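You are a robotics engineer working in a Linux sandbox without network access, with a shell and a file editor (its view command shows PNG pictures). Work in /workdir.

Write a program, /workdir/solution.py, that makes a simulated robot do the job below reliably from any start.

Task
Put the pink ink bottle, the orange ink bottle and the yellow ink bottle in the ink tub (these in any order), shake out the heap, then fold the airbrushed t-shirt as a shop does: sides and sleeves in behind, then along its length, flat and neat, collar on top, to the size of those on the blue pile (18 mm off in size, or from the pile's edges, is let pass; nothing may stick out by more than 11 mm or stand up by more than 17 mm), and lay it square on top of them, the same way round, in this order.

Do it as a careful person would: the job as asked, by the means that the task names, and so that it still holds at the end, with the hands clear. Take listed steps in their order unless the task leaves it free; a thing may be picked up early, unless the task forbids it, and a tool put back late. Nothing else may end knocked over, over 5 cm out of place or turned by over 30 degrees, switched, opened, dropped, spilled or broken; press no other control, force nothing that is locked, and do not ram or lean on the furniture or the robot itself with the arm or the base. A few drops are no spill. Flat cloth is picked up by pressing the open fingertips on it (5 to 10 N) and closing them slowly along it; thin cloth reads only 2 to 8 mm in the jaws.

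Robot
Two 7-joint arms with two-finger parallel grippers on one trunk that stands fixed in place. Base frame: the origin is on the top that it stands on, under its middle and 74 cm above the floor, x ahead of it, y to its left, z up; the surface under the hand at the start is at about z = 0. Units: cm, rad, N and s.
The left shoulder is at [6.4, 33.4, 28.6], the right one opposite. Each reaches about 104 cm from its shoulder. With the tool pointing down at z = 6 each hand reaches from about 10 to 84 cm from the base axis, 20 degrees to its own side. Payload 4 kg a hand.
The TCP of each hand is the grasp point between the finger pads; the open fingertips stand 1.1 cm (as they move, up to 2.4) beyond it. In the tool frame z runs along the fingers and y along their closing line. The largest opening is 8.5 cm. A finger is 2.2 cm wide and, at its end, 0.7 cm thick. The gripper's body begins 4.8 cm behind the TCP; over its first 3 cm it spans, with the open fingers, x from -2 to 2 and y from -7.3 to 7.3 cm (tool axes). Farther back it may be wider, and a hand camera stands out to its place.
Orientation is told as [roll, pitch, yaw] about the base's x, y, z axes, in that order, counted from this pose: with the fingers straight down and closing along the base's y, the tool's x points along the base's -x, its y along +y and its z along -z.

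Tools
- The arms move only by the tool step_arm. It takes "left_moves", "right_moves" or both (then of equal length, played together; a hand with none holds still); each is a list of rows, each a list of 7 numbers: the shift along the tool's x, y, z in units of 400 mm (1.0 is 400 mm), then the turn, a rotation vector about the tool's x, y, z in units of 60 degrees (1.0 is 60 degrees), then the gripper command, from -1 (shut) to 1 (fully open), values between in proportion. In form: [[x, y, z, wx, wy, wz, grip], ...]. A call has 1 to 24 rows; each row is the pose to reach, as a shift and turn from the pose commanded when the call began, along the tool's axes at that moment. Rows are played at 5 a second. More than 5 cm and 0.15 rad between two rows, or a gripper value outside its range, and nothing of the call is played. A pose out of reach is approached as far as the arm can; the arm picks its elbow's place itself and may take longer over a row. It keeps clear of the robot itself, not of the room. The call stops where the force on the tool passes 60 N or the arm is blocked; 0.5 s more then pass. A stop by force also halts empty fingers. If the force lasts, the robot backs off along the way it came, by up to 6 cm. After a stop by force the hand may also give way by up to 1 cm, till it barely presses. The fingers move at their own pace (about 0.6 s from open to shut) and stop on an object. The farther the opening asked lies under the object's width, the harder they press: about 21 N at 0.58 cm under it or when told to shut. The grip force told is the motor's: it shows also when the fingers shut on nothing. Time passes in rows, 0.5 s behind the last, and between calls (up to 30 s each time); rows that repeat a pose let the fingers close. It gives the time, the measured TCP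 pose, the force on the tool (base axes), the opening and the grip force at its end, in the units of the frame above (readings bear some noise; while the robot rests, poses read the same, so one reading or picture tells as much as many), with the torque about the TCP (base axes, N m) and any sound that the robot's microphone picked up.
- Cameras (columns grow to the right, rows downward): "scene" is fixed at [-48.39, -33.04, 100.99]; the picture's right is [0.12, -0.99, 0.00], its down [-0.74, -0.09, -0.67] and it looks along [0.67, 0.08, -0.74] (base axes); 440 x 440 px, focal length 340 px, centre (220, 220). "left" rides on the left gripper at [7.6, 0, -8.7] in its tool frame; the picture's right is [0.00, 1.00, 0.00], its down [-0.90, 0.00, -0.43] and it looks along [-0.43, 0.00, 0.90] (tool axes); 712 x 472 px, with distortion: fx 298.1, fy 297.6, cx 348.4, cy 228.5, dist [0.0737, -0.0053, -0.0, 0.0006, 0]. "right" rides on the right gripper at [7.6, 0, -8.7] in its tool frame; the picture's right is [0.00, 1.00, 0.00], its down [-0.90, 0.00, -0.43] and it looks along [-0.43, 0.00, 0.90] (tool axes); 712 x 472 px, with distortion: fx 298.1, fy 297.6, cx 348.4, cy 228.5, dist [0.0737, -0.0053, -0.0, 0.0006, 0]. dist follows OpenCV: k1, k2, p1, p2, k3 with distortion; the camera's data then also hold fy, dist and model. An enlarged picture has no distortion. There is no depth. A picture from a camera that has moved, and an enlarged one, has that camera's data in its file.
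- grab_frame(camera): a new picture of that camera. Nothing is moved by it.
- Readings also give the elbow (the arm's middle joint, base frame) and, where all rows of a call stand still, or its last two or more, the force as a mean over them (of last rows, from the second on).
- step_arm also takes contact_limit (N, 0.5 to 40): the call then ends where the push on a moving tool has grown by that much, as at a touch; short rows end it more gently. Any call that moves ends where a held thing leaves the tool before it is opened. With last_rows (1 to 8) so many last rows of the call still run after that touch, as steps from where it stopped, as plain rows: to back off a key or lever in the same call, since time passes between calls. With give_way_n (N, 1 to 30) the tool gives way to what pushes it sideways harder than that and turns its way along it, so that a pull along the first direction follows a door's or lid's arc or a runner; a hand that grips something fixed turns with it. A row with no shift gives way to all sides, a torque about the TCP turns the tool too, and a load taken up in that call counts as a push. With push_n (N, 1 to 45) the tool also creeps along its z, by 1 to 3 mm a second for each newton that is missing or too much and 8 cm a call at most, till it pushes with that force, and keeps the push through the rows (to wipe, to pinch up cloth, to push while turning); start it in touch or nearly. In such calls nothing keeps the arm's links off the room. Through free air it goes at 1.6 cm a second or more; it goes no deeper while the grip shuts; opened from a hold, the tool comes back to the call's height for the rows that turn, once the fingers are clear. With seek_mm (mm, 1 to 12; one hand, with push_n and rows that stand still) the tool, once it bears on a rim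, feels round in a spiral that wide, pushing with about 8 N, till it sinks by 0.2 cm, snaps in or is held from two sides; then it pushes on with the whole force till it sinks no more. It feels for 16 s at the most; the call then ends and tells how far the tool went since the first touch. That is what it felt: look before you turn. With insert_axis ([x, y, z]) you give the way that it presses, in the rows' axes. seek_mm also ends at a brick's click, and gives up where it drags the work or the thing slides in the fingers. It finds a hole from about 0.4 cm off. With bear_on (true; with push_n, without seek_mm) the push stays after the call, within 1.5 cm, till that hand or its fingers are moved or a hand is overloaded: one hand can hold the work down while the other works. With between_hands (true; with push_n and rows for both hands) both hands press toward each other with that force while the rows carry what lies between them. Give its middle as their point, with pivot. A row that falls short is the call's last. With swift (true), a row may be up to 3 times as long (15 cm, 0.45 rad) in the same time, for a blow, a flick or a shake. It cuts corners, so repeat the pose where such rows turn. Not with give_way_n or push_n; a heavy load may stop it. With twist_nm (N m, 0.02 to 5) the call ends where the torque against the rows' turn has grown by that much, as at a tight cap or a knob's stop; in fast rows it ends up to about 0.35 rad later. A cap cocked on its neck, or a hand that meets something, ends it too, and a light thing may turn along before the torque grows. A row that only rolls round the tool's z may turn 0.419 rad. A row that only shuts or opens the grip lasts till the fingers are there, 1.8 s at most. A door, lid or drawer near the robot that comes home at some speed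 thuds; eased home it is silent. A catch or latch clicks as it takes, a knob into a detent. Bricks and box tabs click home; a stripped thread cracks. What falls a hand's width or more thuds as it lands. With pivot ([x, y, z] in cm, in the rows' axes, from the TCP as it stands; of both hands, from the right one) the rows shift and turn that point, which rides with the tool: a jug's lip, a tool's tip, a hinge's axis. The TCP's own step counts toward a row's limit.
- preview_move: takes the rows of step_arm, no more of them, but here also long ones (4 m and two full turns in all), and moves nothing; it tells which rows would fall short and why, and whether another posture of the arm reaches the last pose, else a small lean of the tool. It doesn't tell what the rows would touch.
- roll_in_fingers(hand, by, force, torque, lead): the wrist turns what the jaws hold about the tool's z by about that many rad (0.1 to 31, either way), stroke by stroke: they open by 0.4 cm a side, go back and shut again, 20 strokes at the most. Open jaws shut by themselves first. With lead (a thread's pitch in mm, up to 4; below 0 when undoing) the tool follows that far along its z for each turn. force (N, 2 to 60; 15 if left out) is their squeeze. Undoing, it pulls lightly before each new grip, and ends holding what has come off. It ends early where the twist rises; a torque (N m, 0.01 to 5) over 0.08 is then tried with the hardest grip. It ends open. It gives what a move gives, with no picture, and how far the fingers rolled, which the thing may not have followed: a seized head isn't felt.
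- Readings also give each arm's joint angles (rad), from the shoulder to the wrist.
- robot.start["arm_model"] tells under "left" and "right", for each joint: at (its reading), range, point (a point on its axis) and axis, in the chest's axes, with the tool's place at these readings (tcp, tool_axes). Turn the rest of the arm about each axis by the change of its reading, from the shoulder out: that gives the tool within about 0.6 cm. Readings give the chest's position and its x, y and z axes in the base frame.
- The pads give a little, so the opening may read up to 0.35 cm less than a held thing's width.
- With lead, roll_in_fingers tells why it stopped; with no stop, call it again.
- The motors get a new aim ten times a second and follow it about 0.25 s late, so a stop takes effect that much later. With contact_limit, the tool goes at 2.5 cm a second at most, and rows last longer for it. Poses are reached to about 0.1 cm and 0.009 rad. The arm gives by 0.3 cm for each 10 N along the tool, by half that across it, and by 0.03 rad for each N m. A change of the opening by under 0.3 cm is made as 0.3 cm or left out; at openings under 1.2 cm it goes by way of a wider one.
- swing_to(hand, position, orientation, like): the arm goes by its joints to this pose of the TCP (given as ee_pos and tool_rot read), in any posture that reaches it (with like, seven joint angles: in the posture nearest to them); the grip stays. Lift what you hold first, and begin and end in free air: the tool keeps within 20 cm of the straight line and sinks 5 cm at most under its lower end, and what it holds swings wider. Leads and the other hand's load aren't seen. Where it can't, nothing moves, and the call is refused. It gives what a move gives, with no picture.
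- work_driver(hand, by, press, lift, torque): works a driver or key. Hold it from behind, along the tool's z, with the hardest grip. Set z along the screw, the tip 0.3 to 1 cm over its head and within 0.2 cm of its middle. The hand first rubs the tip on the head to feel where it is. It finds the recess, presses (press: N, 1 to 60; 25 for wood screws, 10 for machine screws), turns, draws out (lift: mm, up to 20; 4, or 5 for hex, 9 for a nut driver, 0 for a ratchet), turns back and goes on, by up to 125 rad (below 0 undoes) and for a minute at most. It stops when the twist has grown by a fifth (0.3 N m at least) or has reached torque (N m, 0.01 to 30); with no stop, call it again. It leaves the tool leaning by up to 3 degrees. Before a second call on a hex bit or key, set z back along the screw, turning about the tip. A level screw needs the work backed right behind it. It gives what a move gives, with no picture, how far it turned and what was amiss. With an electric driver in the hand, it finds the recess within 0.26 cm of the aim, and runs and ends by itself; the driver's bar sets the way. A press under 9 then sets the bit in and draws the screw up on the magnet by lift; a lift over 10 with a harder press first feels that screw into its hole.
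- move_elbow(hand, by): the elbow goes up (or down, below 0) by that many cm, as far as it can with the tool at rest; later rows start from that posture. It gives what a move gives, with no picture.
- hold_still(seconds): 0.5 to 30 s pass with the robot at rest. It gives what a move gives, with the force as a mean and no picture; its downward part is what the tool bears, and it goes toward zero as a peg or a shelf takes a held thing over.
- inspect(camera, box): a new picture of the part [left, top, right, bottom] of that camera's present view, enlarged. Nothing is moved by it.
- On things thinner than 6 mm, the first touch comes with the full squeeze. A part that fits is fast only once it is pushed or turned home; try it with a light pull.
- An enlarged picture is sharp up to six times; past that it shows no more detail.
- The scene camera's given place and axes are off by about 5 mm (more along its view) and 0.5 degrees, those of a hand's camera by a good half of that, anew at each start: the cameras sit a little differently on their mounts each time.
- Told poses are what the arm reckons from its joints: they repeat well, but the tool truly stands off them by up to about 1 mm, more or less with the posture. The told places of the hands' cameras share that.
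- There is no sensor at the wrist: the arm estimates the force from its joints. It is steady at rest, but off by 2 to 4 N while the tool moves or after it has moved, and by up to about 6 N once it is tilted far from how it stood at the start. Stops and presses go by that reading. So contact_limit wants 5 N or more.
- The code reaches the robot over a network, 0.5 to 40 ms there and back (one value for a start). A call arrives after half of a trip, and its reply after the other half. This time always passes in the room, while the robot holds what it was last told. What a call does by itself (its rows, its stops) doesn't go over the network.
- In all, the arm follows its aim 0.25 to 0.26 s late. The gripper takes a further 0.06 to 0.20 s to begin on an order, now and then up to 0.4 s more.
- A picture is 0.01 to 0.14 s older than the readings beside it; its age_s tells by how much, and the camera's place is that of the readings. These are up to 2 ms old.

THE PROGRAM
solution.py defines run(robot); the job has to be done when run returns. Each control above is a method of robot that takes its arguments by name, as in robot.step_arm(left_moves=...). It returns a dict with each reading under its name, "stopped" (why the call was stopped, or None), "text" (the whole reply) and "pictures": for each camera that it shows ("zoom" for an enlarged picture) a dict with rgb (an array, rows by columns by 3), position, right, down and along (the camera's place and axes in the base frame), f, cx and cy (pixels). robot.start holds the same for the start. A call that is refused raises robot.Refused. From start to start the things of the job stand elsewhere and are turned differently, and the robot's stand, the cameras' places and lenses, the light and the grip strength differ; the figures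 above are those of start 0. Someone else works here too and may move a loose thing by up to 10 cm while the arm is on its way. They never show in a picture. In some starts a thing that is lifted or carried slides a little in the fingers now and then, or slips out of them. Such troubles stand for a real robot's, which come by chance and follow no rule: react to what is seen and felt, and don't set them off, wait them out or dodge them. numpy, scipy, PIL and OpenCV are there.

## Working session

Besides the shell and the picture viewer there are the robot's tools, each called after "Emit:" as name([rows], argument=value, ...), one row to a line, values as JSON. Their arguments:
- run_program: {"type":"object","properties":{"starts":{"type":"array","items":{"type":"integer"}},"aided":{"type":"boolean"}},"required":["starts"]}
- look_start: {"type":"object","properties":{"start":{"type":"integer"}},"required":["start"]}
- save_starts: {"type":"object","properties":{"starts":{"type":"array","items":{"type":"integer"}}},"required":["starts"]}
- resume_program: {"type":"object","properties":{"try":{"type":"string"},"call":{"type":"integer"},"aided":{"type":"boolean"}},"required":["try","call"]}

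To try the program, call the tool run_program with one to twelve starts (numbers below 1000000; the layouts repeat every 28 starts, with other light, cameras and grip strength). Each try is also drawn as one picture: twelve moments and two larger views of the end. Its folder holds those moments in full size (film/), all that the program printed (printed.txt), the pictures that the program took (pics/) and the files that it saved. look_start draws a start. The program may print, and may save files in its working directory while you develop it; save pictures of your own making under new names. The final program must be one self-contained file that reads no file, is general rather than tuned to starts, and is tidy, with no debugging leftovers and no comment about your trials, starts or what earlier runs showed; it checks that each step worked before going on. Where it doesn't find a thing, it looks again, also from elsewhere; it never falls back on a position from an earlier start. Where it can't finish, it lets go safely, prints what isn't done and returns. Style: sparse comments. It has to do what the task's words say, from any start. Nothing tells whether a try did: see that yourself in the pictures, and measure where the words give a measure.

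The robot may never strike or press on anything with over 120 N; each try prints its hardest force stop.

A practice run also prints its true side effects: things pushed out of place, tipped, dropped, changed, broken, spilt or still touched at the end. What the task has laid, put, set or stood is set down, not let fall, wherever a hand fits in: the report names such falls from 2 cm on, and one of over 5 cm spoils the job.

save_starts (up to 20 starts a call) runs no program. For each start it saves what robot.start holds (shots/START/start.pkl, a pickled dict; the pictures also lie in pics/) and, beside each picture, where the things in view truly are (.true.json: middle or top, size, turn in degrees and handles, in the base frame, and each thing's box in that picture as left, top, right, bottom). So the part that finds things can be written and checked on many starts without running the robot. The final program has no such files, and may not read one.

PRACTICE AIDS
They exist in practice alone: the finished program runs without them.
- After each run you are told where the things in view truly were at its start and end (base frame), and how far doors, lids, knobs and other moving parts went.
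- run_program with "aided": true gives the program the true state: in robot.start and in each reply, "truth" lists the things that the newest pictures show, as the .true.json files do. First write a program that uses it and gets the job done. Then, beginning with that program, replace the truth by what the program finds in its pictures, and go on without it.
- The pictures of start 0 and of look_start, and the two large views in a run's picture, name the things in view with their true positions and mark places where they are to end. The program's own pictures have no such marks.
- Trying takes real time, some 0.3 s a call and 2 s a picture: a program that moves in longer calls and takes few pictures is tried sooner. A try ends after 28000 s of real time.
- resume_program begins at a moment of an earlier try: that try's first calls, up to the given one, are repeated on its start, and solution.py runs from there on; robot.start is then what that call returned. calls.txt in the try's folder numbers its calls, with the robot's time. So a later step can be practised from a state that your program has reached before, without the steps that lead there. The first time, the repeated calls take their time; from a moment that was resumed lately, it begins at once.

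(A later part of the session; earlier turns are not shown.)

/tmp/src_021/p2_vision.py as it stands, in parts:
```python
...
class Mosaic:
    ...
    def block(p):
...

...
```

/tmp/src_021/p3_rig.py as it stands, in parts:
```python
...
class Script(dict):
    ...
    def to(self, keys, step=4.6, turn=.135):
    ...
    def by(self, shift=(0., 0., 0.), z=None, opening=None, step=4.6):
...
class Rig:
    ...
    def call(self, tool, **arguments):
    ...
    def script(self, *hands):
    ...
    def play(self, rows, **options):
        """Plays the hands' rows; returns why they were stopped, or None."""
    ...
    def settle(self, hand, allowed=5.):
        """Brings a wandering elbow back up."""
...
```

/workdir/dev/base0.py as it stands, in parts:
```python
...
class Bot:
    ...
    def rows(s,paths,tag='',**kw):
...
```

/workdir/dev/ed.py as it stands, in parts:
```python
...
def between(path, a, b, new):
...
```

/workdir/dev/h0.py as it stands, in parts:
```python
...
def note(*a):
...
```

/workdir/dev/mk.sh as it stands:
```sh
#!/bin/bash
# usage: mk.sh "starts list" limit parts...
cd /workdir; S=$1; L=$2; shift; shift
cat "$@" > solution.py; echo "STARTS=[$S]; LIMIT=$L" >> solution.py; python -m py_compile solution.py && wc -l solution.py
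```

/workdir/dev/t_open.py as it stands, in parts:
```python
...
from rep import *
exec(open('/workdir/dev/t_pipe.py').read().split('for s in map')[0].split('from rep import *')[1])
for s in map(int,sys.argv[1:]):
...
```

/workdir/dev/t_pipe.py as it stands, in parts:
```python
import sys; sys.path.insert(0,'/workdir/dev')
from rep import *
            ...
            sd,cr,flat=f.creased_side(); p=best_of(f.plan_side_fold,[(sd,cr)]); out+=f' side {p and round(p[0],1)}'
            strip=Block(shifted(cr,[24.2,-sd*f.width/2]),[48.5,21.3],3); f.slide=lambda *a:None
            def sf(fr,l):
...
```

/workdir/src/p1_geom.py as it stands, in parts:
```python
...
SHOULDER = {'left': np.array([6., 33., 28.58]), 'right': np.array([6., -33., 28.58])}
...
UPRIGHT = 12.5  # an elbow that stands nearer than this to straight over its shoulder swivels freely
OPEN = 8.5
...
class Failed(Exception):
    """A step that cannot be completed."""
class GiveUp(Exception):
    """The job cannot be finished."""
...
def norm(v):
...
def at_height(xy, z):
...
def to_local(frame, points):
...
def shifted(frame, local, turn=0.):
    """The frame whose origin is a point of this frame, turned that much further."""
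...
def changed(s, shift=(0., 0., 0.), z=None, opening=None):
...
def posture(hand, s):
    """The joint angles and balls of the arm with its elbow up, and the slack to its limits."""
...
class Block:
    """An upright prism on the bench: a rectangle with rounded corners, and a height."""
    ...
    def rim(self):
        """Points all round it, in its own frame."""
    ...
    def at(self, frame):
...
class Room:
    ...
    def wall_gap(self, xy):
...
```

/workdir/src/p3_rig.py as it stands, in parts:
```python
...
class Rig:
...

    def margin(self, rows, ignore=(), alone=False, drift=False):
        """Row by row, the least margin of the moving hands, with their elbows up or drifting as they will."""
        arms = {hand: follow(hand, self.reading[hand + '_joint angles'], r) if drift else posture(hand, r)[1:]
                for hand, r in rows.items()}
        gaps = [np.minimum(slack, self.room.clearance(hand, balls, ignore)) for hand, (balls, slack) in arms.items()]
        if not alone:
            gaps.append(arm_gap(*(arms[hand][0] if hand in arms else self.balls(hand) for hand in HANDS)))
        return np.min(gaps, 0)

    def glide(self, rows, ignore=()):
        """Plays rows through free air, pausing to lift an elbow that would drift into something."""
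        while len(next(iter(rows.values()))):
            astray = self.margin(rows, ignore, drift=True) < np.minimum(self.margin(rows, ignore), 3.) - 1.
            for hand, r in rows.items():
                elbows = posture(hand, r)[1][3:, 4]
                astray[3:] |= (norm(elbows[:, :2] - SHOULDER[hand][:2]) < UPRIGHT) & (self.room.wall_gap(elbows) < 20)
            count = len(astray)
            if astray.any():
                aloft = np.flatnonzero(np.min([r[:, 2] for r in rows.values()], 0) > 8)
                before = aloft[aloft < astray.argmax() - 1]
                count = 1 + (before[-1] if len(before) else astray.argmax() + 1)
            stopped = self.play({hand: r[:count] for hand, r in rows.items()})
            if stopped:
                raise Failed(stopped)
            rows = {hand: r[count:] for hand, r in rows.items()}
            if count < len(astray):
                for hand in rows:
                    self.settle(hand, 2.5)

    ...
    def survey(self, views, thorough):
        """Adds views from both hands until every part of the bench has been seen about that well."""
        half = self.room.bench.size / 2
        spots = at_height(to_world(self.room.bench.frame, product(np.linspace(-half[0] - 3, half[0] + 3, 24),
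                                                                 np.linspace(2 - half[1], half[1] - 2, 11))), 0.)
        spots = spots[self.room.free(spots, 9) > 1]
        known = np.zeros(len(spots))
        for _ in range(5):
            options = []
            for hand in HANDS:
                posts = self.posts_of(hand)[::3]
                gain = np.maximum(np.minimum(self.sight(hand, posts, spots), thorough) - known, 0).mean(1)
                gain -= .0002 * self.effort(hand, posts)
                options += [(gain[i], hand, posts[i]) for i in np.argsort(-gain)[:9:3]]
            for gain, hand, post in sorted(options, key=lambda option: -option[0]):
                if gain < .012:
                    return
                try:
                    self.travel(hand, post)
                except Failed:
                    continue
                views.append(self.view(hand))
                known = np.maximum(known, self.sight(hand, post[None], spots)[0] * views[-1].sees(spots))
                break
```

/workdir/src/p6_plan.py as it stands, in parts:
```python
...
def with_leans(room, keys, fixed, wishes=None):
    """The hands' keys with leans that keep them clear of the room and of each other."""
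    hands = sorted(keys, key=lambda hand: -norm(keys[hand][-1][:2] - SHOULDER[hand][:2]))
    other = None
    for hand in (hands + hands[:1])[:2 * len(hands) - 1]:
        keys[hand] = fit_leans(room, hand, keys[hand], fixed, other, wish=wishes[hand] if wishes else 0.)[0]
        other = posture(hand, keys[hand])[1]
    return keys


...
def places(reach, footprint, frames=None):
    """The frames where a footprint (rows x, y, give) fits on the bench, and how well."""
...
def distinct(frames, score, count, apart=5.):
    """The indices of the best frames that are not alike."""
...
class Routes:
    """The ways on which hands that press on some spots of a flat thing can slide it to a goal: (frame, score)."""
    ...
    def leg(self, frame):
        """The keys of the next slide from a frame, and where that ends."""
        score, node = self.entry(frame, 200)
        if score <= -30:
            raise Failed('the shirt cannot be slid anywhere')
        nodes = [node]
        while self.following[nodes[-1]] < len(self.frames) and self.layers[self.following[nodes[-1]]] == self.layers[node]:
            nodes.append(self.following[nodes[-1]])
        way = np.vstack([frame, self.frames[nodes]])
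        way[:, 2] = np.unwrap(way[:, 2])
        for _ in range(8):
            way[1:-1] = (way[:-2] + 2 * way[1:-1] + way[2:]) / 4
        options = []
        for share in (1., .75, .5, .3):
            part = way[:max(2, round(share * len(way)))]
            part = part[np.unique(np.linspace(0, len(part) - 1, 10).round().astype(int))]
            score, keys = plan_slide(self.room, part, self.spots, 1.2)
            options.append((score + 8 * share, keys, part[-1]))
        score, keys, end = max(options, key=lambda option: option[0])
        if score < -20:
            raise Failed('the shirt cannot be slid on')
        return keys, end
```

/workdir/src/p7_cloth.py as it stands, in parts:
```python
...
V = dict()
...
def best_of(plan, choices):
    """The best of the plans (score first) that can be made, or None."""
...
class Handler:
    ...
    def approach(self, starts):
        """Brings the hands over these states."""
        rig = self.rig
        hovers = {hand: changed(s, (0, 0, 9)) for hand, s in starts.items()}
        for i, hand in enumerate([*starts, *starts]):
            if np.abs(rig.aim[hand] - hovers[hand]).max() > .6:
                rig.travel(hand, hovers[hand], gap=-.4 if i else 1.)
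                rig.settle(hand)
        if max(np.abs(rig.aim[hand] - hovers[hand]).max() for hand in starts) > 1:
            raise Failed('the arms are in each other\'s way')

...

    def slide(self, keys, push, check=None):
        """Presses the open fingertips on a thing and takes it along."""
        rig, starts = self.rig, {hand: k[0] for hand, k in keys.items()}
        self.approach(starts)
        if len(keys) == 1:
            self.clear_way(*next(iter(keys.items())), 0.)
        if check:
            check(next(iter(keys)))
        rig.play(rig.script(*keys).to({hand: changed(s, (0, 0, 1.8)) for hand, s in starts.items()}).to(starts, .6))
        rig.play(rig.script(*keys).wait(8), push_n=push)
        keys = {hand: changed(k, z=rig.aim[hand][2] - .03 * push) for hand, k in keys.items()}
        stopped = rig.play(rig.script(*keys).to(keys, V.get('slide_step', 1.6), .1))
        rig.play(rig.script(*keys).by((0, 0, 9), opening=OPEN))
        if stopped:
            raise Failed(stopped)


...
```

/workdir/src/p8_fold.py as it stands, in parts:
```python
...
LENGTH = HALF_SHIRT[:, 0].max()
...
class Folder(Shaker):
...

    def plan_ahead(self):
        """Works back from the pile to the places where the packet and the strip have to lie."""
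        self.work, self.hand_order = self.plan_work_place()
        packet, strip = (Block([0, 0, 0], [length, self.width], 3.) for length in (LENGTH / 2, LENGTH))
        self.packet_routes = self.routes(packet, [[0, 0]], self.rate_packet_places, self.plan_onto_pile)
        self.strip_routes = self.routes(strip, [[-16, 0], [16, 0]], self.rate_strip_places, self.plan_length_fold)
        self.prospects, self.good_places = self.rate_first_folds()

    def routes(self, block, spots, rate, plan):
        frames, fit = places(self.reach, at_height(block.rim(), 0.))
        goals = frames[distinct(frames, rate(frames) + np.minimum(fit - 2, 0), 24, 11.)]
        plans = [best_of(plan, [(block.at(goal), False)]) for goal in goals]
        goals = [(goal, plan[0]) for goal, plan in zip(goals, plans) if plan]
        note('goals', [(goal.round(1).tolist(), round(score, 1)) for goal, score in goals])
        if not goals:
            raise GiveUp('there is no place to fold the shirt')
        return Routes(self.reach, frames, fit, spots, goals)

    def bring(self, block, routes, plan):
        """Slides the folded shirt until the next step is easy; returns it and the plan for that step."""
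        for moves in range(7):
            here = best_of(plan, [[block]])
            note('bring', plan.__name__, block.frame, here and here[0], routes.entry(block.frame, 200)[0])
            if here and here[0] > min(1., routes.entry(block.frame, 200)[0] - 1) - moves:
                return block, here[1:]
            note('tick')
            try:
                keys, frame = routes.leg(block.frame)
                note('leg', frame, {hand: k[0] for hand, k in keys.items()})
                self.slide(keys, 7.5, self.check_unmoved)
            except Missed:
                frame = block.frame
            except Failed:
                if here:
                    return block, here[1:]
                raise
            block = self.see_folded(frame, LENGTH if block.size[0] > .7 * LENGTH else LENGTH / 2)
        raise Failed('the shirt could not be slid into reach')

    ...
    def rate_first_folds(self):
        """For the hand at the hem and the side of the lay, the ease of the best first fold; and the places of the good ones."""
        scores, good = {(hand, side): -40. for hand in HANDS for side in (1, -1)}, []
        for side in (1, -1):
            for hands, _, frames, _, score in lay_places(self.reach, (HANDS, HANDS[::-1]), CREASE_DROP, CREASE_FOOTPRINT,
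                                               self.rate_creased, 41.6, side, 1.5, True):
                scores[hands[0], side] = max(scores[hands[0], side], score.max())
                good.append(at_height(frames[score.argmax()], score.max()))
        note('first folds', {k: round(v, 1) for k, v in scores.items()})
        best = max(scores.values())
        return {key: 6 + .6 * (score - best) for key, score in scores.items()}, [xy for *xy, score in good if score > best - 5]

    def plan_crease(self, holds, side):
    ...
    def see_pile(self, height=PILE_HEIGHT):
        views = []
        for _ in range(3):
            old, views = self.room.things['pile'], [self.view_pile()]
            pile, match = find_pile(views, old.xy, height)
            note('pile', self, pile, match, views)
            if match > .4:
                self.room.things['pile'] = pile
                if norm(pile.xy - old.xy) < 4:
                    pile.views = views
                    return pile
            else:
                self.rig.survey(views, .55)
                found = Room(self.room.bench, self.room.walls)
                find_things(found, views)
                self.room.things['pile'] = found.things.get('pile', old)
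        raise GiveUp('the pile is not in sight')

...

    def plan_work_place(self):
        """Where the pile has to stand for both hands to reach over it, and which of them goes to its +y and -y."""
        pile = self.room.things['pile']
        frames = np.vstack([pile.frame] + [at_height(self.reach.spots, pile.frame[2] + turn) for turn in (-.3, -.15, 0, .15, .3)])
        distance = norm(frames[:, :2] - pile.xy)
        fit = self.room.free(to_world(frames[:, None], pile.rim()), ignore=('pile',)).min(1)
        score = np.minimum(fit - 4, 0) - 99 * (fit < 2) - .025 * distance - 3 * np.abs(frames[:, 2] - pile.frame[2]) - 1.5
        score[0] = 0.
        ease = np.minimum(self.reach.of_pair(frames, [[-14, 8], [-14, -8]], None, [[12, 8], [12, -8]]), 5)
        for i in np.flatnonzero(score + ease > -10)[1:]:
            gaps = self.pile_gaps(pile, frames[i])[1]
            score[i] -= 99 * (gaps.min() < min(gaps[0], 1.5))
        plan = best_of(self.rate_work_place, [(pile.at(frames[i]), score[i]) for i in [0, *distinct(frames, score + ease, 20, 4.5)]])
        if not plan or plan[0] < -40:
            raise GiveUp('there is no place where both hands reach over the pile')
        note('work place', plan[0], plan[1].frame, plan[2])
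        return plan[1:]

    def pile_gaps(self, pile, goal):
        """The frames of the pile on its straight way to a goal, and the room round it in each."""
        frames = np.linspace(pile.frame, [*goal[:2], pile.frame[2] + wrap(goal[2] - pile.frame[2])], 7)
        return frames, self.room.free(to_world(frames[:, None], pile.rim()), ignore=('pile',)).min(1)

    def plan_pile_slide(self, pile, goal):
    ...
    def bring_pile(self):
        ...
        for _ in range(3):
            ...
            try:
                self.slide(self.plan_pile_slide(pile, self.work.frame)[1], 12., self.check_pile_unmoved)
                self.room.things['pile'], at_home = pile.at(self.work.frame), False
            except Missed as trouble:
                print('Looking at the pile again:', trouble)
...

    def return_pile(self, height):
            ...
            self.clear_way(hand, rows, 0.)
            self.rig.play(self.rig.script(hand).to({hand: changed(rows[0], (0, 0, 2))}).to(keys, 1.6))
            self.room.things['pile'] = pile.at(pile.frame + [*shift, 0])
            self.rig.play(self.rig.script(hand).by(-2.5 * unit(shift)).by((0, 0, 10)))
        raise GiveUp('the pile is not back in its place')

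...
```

View /tmp/a.png

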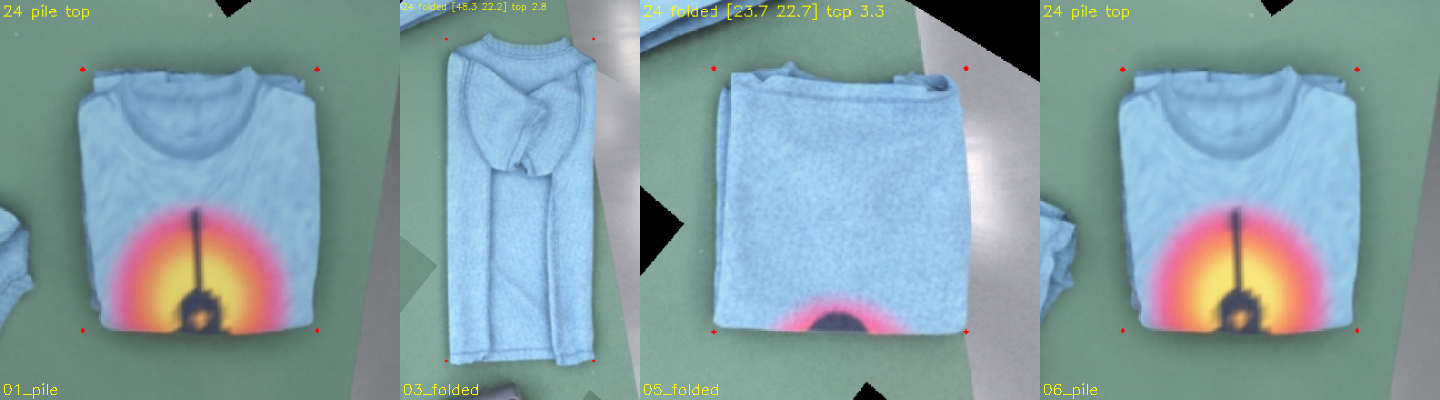

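```bash
cd /workdir; python - <<'E'
import sys; sys.path.insert(0,'/workdir/dev'); from ed import *
sub(P3,"""            if stopped:
                return stopped
""","""            if stopped and 'arm was blocked' in stopped:
                self.lift_elbows(rows)
            if stopped:
                return stopped
""")
sub(P3,"    def margin(self, rows, ignore=(), alone=False, drift=False):",'''    def lift_elbows(self, hands):
        for hand in hands:
            if posture(hand, self.aim[hand])[1][4, 2] > self.reading[hand + '_elbow'][2] + 4:
                self.call('move_elbow', hand=hand, by=25.)

    def margin(self, rows, ignore=(), alone=False, drift=False):''')
between(P3,"    def glide(","            count = len(astray)",'''    def astray(self, rows, ignore):
        """The rows at which an elbow would have drifted toward something."""
        astray = self.margin(rows, ignore, drift=True) < np.minimum(self.margin(rows, ignore), 3.) - 1.
        for hand, r in rows.items():
            elbows = posture(hand, r)[1][3:, 4]
            astray[3:] |= (norm(elbows[:, :2] - SHOULDER[hand][:2]) < UPRIGHT) & (self.room.wall_gap(elbows) < 20)
        return astray

    def skim(self, rows, ignore=()):
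        """Plays rows along the bench for as long as the elbows keep clear; returns the share that was played."""
        total, done = len(next(iter(rows.values()))), 0
        while done < total:
            rest = {hand: r[done:done + 24] for hand, r in rows.items()}
            astray = self.astray(rest, ignore)
            count = max(astray.argmax() - 1, 3 * (done == 0)) if astray.any() else min(len(astray), 20)
            if count < 1:
                break
            stopped = self.play({hand: r[:count] for hand, r in rest.items()})
            if stopped:
                self.play(self.script(*rows).by((0, 0, 9), opening=OPEN))
                raise Failed(stopped)
            done += count
        return min(done / total, 1.)

    def glide(self, rows, ignore=()):
        """Plays rows through free air, pausing to lift an elbow that would drift into something."""
        while len(next(iter(rows.values()))):
            astray = self.astray(rows, ignore)
''')
sub(P7,'''        """Presses the open fingertips on a thing and takes it along."""''','''        """Presses the open fingertips on a thing and takes it along; returns the share of the way that was made."""''')
sub(P7,"def slide(self, keys, push, check=None):","def slide(self, keys, push, check):")
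sub(P7,"        if check:\n            check(next(iter(keys)))\n","        check(next(iter(keys)))\n")
between(P7,"        stopped = rig.play(rig.script(*keys).to(keys, V.get('slide_step'","\n\n# ----",'''        share = rig.skim(rig.script(*keys).to(keys, 1.8, .11), ('pile',))
        rig.play(rig.script(*keys).by((0, 0, 9), opening=OPEN))
        return share
''')
sub(P7,"""                rig.settle(hand)
        if max(""","""                rig.settle(hand, 3.5)
        if max(""")
sub(P6,'''"""The keys of the next slide from a frame, and where that ends."""''','''"""The keys and the frames of the next slide from a frame."""''')
sub(P6,"options.append((score + 8 * share, keys, part[-1]))\n        score, keys, end = max","options.append((score + 8 * share, keys, part))\n        score, keys, frames = max")
sub(P6,"        return keys, end\n","        return keys, frames\n")
sub(P8,"""                keys, frame = routes.leg(block.frame)
                note('leg', frame, {hand: k[0] for hand, k in keys.items()})
                self.slide(keys, 7.5, self.check_unmoved)
""","""                keys, frames = routes.leg(block.frame)
                note('leg', frames[-1], {hand: k[0] for hand, k in keys.items()})
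                self.slide(keys, 7.5, self.check_unmoved)
                frame = self.slid_to(frames, keys)
""")
sub(P7,'''takes it along; returns the share of the way that was made."""''','''takes it along, as far as the arms can."""''')
sub(P7,"        share = rig.skim(","        rig.skim(")
sub(P7,"        return share\n",'''
    def slid_to(self, frame, keys):
        """Where a slide has taken the thing that lay in this frame."""
        hand, k = next(iter(keys.items()))
        start, now = k[0, [0, 1, 3]], self.rig.aim[hand][[0, 1, 3]]
        return shifted(now, to_local(start, frame), frame[2] - start[2])
''')
sub(P8,"self.slid_to(frames, keys)","self.slid_to(block.frame, keys)")
sub(P8,"keys, frames = routes.leg(block.frame)\n                note('leg', frames[-1], ","keys = routes.leg(block.frame)\n                note('leg', {hand: k[-1] for hand, k in keys.items()}, ")
sub(P6,'''"""The keys and the frames of the next slide from a frame."""''','''"""The keys of the next slide from a frame."""''')
sub(P6,"keys, part))\n        score, keys, frames = max","keys))\n        score, keys = max")
sub(P6,"        return keys, frames\n","        return keys\n")
sub(P3,'''for as long as the elbows keep clear; returns the share that was played."""''','''for as long as the elbows keep clear."""''')
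sub(P3,"        return min(done / total, 1.)\n","")
sub(P8,"""                self.slide(self.plan_pile_slide(pile, self.work.frame)[1], 12., self.check_pile_unmoved)
                self.room.things['pile'], at_home = pile.at(self.work.frame), False
""","""                keys = self.plan_pile_slide(pile, self.work.frame)[1]
                self.slide(keys, 12., self.check_pile_unmoved)
                self.room.things['pile'], at_home = pile.at(self.slid_to(pile.frame, keys)), False
""")
sub(P8,"""        for _ in range(3):
            self.home = pile if""","""        for _ in range(5):
            self.home = pile if""")
sub(P8,"""            self.rig.play(self.rig.script(hand).to({hand: changed(rows[0], (0, 0, 2))}).to(keys, 1.6))
            self.room.things['pile'] = pile.at(pile.frame + [*shift, 0])
""","""            self.rig.skim(self.rig.script(hand).to({hand: changed(rows[0], (0, 0, 2))}).to(keys, 1.6), ('pile',))
            self.room.things['pile'] = pile.at(pile.frame + [*shift + self.rig.aim[hand][:2] - rows[-1, :2], 0])
""")
between(P8,"    def plan_ahead(","    def bring(",'''    def plan_ahead(self):
        """Chooses where the pile is to stand for the last lay, by how well everything before that can be done."""
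        plans = []
        for score, *work in self.work_places()[:5]:
            plans.append((score + min(self.work_back(*work), 5), work))
            note('work place', plans[-1][0], score, work[0].frame, work[1])
            if plans[-1][0] > score + 3:
                break
        score, best = max(plans, key=lambda plan: plan[0], default=(-99, None))
        if score < -40:
            raise GiveUp('there is no room to fold the shirt and lay it on the pile')
        if best is not work and best != work:
            self.work_back(*best)

    def work_back(self, work, hand_order):
        """Finds the routes for the packet and the strip, and rates the first folds; returns the score of the best."""
        self.work, self.hand_order = work, hand_order
        packet, strip = (Block([0, 0, 0], [length, self.width], 3.) for length in (LENGTH / 2, LENGTH))
        self.packet_routes = self.routes(packet, [[0, 0]], self.rate_packet_places, self.plan_onto_pile)
        self.strip_routes = self.routes(strip, [[-16, 0], [16, 0]], self.rate_strip_places, self.plan_length_fold)
        return self.rate_first_folds() + 2 * min(4 - self.packet_routes.cost[:-1].min(), 0)

    def routes(self, block, spots, rate, plan):
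        frames, fit = places(self.reach, at_height(block.rim(), 0.))
        ease = rate(frames) + np.minimum(fit - 2, 0)
        plans = {i: best_of(plan, [(block.at(frames[i]), False)]) for i in distinct(frames, ease, 24, 11.)}
        goals = [(frames[i], min(plan[0], ease[i] + 3)) for i, plan in plans.items() if plan]
        note('goals', [(goal.round(1).tolist(), float(round(score, 1))) for goal, score in goals])
        return Routes(self.reach, frames, fit, spots, goals)

''')
sub(P8,"        if best is not work and best != work:\n","        if best != work:\n")
sub(P8,'''        """For the hand at the hem and the side of the lay, the ease of the best first fold; and the places of the good ones."""''','''        """Notes the ease of the best first fold for each hand at the hem and each side, and the good ones' places."""''')
sub(P8,"        return {key: 6 + .6 * (score - best) for key, score in scores.items()}, [xy for *xy, score in good if score > best - 5]\n","""        self.prospects = {key: 6 + .6 * (score - best) for key, score in scores.items()}
        self.good_places = [xy for *xy, score in good if score > best - 5]
        return best
""")
sub(P8,"    def plan_work_place(self):\n        \"\"\"Where the pile has to stand for both hands to reach over it, and which of them goes to its +y and -y.\"\"\"","    def work_places(self):\n        \"\"\"Where the pile could stand for both hands to reach over it: (score, pile, the hands at its +y and -y).\"\"\"")
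between(P8,"        plan = best_of(self.rate_work_place","    def pile_gaps(",'''        plans = [best_of(self.rate_work_place, [(pile.at(frames[i]), score[i])]) for i in [0, *distinct(frames, score + ease, 20, 6.)]]
        return sorted((plan for plan in plans if plan and plan[0] > -40), key=lambda plan: -plan[0])

''')
sub(P8,"score = np.minimum(fit - 4, 0) - 99 * (fit < 2) - .025 * distance","score = np.minimum(fit - 4, 0) - 99 * (fit < 2) - .04 * distance")
sub('dev/t_pipe.py',"f.slide=lambda *a:None","f.slide=lambda k,*a:f.rig.aim.update({h:x[-1] for h,x in k.items()})")
E
grep -n "links = \|map(np.concatenate" src/p6_plan.py
(N=1 timeout 570 python dev/t_pipe.py 24 13 2>&1 | grep -v "unplanned\|goals\|bring\|leg\|crease" | cut -c1-300) > /tmp/o1 & (N=1 timeout 570 python dev/t_pipe.py 17 7 2>&1 | grep -v "unplanned\|goals\|bring\|leg\|crease"| cut -c1-300) >/tmp/o2; wait; cat /tmp/o1 /tmp/o2
```

```text
345:        links = [(i, j, .006 * norm(points[i] - points[j]) * (toll[i] + toll[j]) + .8 * (self.layers[i] != self.layers[j]))]
350:        i, j, weight = map(np.concatenate, zip(*links))
  note first folds {('left', 1): np.float64(3.8), ('left', -1): np.float64(7.0), ('right', 1): np.float64(4.0), ('right', -1): np.float64(4.5)}
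  note work place 0.9443132104848182 -4.055686789515182 [65.  31.6  2.7] ('right', 'left')
== 24 init 48s L [60.8 15.9] R [107.5  62.6] work (20,59,-72) ('right', 'left') {'l1': 4.0, 'l-1': 6.0, 'r1': 4.1, 'r-1': 4.5} -2.0
  note tick
  note tick
  note tick
 open (32,53,12) fold1 7.0 (31,60,0) run 41 side 4.0 strip>(55,61,0)>(54,56,-35)>(54,43,-140) len 4.4 packet>(45,35,-140)>(52,59,80) onto 3.3 turn 0.5 8s
  note tick
 open (66,50,-152) fold1 8.6 (78,59,170) run 41 side 4.7 strip>(55,63,170) len 3.5 packet>(43,65,170)>(52,59,80) onto 3.3 turn 0.5 5s
  note first folds {('left', 1): np.float64(-11.9), ('left', -1): np.float64(1.8), ('right', 1): -40.0, ('right', -1): -40.0}
  note work place -4.483378078912858 -6.2455501840289775 [33.  48.   3.1] ('right', 'left')
  note first folds {('left', 1): np.float64(-11.9), ('left', -1): np.float64(1.8), ('right', 1): -40.0, ('right', -1): -40.0}
  note work place -4.496571795461878 -6.258743900577998 [33.  42.   3.1] ('right', 'left')
  note first folds {('left', 1): np.float64(-11.9), ('left', -1): np.float64(1.8), ('right', 1): -40.0, ('right', -1): -40.0}
  note work place -4.735215155214508 -6.497387260330628 [33.  36.   3.1] ('right', 'left')
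  note first folds {('left', 1): np.float64(-11.9), ('left', -1): np.float64(1.8), ('right', 1): -40.0, ('right', -1): -40.0}
  note work place -4.811727824922878 -6.573899930038998 [39.  54.   3.1] ('right', 'left')
  note first folds {('left', 1): np.float64(-11.9), ('left', -1): np.float64(1.8), ('right', 1): -40.0, ('right', -1): -40.0}
  note work place -6.205648143827694 -6.594846017317548 [33.  54.   3.1] ('right', 'left')
  note first folds {('left', 1): np.float64(-11.9), ('left', -1): np.float64(1.8), ('right', 1): -40.0, ('right', -1): -40.0}
== 13 init 214s L [64.5 30. ] R [130.5  30. ] work (50,57,-93) ('right', 'left') {'l1': -2.2, 'l-1': 6.0, 'r1': -19.1, 'r-1': -19.1} -2.6
  note tick
 open (110,57,2) fold1 -6.2 (111,61,0) run 29 side 3.6 strip>(135,61,0) len 4.8 packet>(147,61,0)>(138,61,130) onto 2.1 turn -0.7 7s
 open (157,57,178) FAILED no place to lay the shirt 1s
  note first folds {('left', 1): np.float64(7.3), ('left', -1): np.float64(9.0), ('right', 1): np.float64(8.8), ('right', -1): np.float64(4.2)}
  note work place -0.9835996392913788 -5.983599639291379 [ 32. -53.  -0.] ('left', 'right')
== 17 init 56s L [136.  64.] R [70. 64.] work (50,38,-90) ('left', 'right') {'l1': 5.0, 'l-1': 6.0, 'r1': 5.9, 'r-1': 3.1} -2.9
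  note tick
  note tick
  note tick
 open (156,32,172) fold1 12.2 (159,24,180) run 41 side 4.2 strip>(135,24,-180)>(124,30,110)>(124,34,0) len 4.5 packet>(136,34,0)>(122,22,60) onto 1.8 turn 0.5 8s
  note tick
 open (105,44,-22) fold1 7.1 (111,22,0) run 41 side 3.4 strip>(135,22,-0) len 2.8 packet>(148,22,-0)>(122,22,60) onto 1.8 turn 0.5 6s
  note first folds {('left', 1): np.float64(6.9), ('left', -1): np.float64(9.0), ('right', 1): np.float64(9.0), ('right', -1): np.float64(7.6)}
  note work place 0.5782707606281692 -4.421729239371831 [49.9  0.   2.4] ('left', 'right')
== 7 init 36s L [65.1 10.6] R [111.7  57.3] work (57,65,-90) ('left', 'right') {'l1': 4.7, 'l-1': 6.0, 'r1': 6.0, 'r-1': 5.2} -1.2
  note tick
  note tick
 open (30,59,2) fold1 10.1 (29,65,-0) run 41 side 5.6 strip>(53,65,0)>(43,53,110) len 4.6 packet>(39,65,110)>(51,27,50) onto 2.0 turn 0.7 6s
  note tick
 open (66,55,-142) fold1 10.7 (78,57,170) run 41 side 5.7 strip>(54,62,170) len 4.5 packet>(42,64,170)>(51,27,50) onto 2.0 turn 0.7 5s
```

```bash
cd /workdir; ls; ls src dev runs; wc -l src/*; cat dev/b.sh; cat dev/h0.py; cat dev/e13.py
```

```text
__pycache__
dev
pics
rooms
runs
shots
solution.py
src
start0
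dev:
b.sh
base0.py
col.py
draw.py
e1.py
e10.py
e11.py
e12.py
e13.py
e2.py
e3.py
e4.py
e5.py
e6.py
e7.py
e8.py
e9.py
ed.py
fake.py
folds.py
h0.py
h0_old.py
k0.py
kin0.py
lib.py
load.txt
looks.py
m.py
maps.png
maps.py
mast.py
mk.sh
off.py
rep.py
sheet.py
sheet0.png
sheet1.png
sheet2.png
show.py
stereo.py
sub.py
t.png
t2.png
t_a.py
t_all.py
t_b0.py
t_b1.py
t_bench.py
t_cal.py
t_cal2.py
t_cl.py
t_e8.py
t_e8b.py
t_feas.py
t_fold.py
t_follow.py
t_ik.py
t_map.py
t_open.py
t_or.py
t_pipe.py
t_plan.py
t_q.py
t_sh.py
t_th0.py
t_th1.py
t_th2.py
t_wp.py
t_z.py
t_z2.py
tab.py
tile.py
tr.py
u.py
xlog.py

runs:
003_start0
004_start0
004_start1
004_start10
004_start13
004_start14
004_start17
004_start2
004_start20
004_start3
004_start5
004_start7
004_start9
005_start0
005_start1
005_start13
005_start14
005_start17
005_start2
005_start20
005_start24
005_start3
005_start4
005_start5
005_start8
006_start1
006_start5
006_start8
007_start0
007_start1
007_start13
007_start14
007_start17
007_start2
007_start20
007_start24
007_start3
007_start4
007_start5
007_start8
008_start0
008_start1
008_start13
008_start14
008_start17
008_start2
008_start20
008_start24
008_start3
008_start4
008_start5
008_start8
009_start10
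009_start11
009_start12
009_start15
009_start16
009_start18
009_start19
009_start21
009_start22
009_start6
009_start7
009_start9
010_start6
011_start12
012_start24
013_start24
014_start24
015_start24
016_start24
017_start24
018_start24
019_start24
020_start24
021_start24
022_start24

src:
p1_geom.py
p2_vision.py
p3_rig.py
p4_things.py
p5_shirt.py
p6_plan.py
p7_cloth.py
p8_fold.py
   336 src/p1_geom.py
   233 src/p2_vision.py
   330 src/p3_rig.py
   274 src/p4_things.py
   157 src/p5_shirt.py
   386 src/p6_plan.py
   347 src/p7_cloth.py
   474 src/p8_fold.py
  2537 total
#!/bin/bash
cd /workdir; dev/mk.sh "$1" $2 src/p[1-9]*.py dev/xlog.py dev/draw.py dev/h0.py ${3:-dev/e5.py}
import os, re
class TimeUp(BaseException): pass
K = int(re.search(r'start(\d+)', os.getcwd()).group(1)); NP = [0]; CUR = {}
def shirt_truth(rig):
    t = truth(rig, 'airbrushed t-shirt'); return t[0] if t else None
def save(name, im): NP[0] += 1; cv2.imwrite(f'x{NP[0]:02d}_{name}.png', im[..., ::-1])
def view_data(views):
    return [dict(rgb=v.rgb, position=v.position, right=v.axes[0], down=v.axes[1], along=v.axes[2], f=v.focal[0], fy=v.focal[1], cx=v.centre[0], cy=v.centre[1], dist=v.dist, hand=v.hand, hiders=v.hiders, colour=v.bench_colour) for v in views]
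def flat(views, frame, name, text, z, size=(30, 18), cell=.1, boxes=(), extra=None):
    local = product(np.arange(size[0], -size[0], -cell), np.arange(size[1], -size[1], -cell)).reshape(int(round(2 * size[0] / cell)), -1, 2)
    class G: xy = to_world(frame, local)
    M = Mosaic(G, views, z); im = np.stack([M(lambda w: w.rgb[..., k]) for k in range(3)], -1).astype(np.uint8).copy()
    for pts, col in boxes:
        for p in (size - to_local(frame, np.array(pts))) / cell: cv2.circle(im, (int(p[1]), int(p[0])), 2, col, -1)
    cv2.putText(im, f'{K} {name} {text}', (2, 14), 0, .45, (255, 255, 0), 1); save(name, im)
    dump(f'v{NP[0]:02d}', dict(frame=frame, views=view_data(views), extra=extra))
def zoom(f, xy, z, name, half=70):
    v = f.rig.view('scene'); uv = v.pixel(at_height(xy, z)); b = np.clip([uv[0] - half, uv[1] - half, uv[0] + half, uv[1] + half], 0, 439).astype(int).tolist()
    if b[2] - b[0] > 30 and b[3] - b[1] > 30: save(name, f.rig.call('inspect', camera='scene', box=b)['pictures']['zoom']['rgb'])
def note(*a):
    if a[0] == 'tick':
        if time.time() - T0 > LIMIT: raise TimeUp()
    elif a[0] == 'hang':
        if V.get('hang_pics'):
            s = a[1].rig.aim; zoom(a[1], middle(s), max(s['left'][2], s['right'][2]) / 2, 'hang', 75)
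    elif a[0] == 'measured':
        f, b = a[1:3]; t = shirt_truth(f.rig) or {}
        say('## MEASURED', NCALL[0], *a[3:], 'true', t.get('size'), t.get('top_z'))
        flat([v for v in f.shirt.views if v.hand], b.frame, 'folded', f"{b.size.round(1)} top {t.get('top_z')}", f.shirt.z, (30, 18) if b.size[0] > 35 else (18, 18), boxes=[(b.corners(), (255, 0, 0))])
    elif a[0] == 'pile':
        f, pile, match, views = a[1:]; t = shirt_truth(f.rig) or {}; tp = truth(f.rig, 'folded t-shirt')
        say('## PILE', NCALL[0], pile.frame, pile.size, round(match, 2), [(x['centre'], x['yaw'], x.get('size')) for x in tp])
        on = t and pile.distance(np.array(t['centre'])) < 0
        if on: say('## PLACED top', t.get('top_z'), 'size', t.get('size'), 'corners', to_local(pile.frame, t['corners']).ravel(), 'own', to_local(pile.frame, t['own_corners'] + [t['neck']]).ravel(), [c[2] for c in t['own_corners'] + [t['neck']]])
        flat(views, pile.frame, 'pile', f"top {t.get('top_z') if on else ''}", pile.height - 1.6, (18, 18), boxes=[(pile.corners(), (255, 0, 0))] + ([(t['corners'], (255, 255, 0))] if on else []), extra=dict(shirt=t, pile=tp))
    else:
        say('##', f'R={time.time()-T0:.0f}', f'call {NCALL[0]}', *a)
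_look = Handler.look
def _look2(self, near, z=.5):
    _look(self, near, z); t = shirt_truth(self.rig); m = self.match
    say('## LOOK', NP[0] + 1, f'call {NCALL[0]} R={time.time()-T0:.0f} area {self.shirt.area:.0f} score {m.score:.0f} print {m.print_seen:.0f} frame', m.frame, {k: t.get(k) for k in ('own_corners', 'neck', 'lies_open', 'top_z', 'size')} if t else None)
    save('look', draw(self.shirt, m, t if t and 'own_corners' in t else None, f'{K}.{NP[0]+1} {self.shirt.area:.0f} s{m.score:.0f} p{m.print_seen:.0f} R{time.time()-T0:.0f}'))
    dump(f'x{NP[0]:02d}', dict(outline=self.shirt.outline, printed=self.shirt.printed, frame=m.frame, truth=t, call=NCALL[0]))
Handler.look = _look2
_print = print
def print(*a): say('## PRINT', f'call {NCALL[0]}', *a); _print(*(str(x)[:90] for x in a))
def save_room(room, name='room'):
    dump(name, {k: dict(v.__dict__) for k, v in dict(room.things, bench=room.bench).items()})
def resumed(robot, near=None, z=.5, path=None, quick=False):
    rig = Rig(robot); d = pickle.load(open(path or f'/workdir/rooms/{K % 28}.pkl', 'rb')); T = {}
    for k, v in d.items():
        o = (Block if 'frame' in v else Lump).__new__(Block if 'frame' in v else Lump); o.__dict__.update(v); T[k] = o
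    b = T.pop('bench'); rig.room = room = Room(b, [np.sign(to_local(b.frame, T['heap'].xy)[1])]); room.things.update(T)
    if not path:
        for i, k in zip(INKS, TUB_SPOTS): room.things[i] = standing(to_world(room.things['tub'].frame, k))
    see = Folder.see_pile
    if quick: Folder.see_pile = lambda s, *a: s.room.things['pile']
    f = Folder(rig); Folder.see_pile = see
    if near is not None: f.look(near, z)
    return f
def guarded(body):
    def run(robot):
        try: body(robot)
        except TimeUp: say('## TIME UP'); _print('time up')
        except Exception as e: say(traceback.format_exc()); _print('error', repr(e)[:150])
    return run
def body(robot):
    f = resumed(robot); V.update(hang_pics=1)
    strip = f.see_folded(np.array([45.92, -.63, .61]), LENGTH)
    packet = f.fold_length(strip)
    say('## CP packet', NCALL[0], packet.frame)
    pile = f.stack(packet)
    say('## CP laid', NCALL[0]); f.see_pile(7.6); zoom(f, pile.xy, 5., 'side', 55)
    f.return_pile(7.6); zoom(f, f.home.xy, 5., 'side', 55)
run = guarded(body)
```

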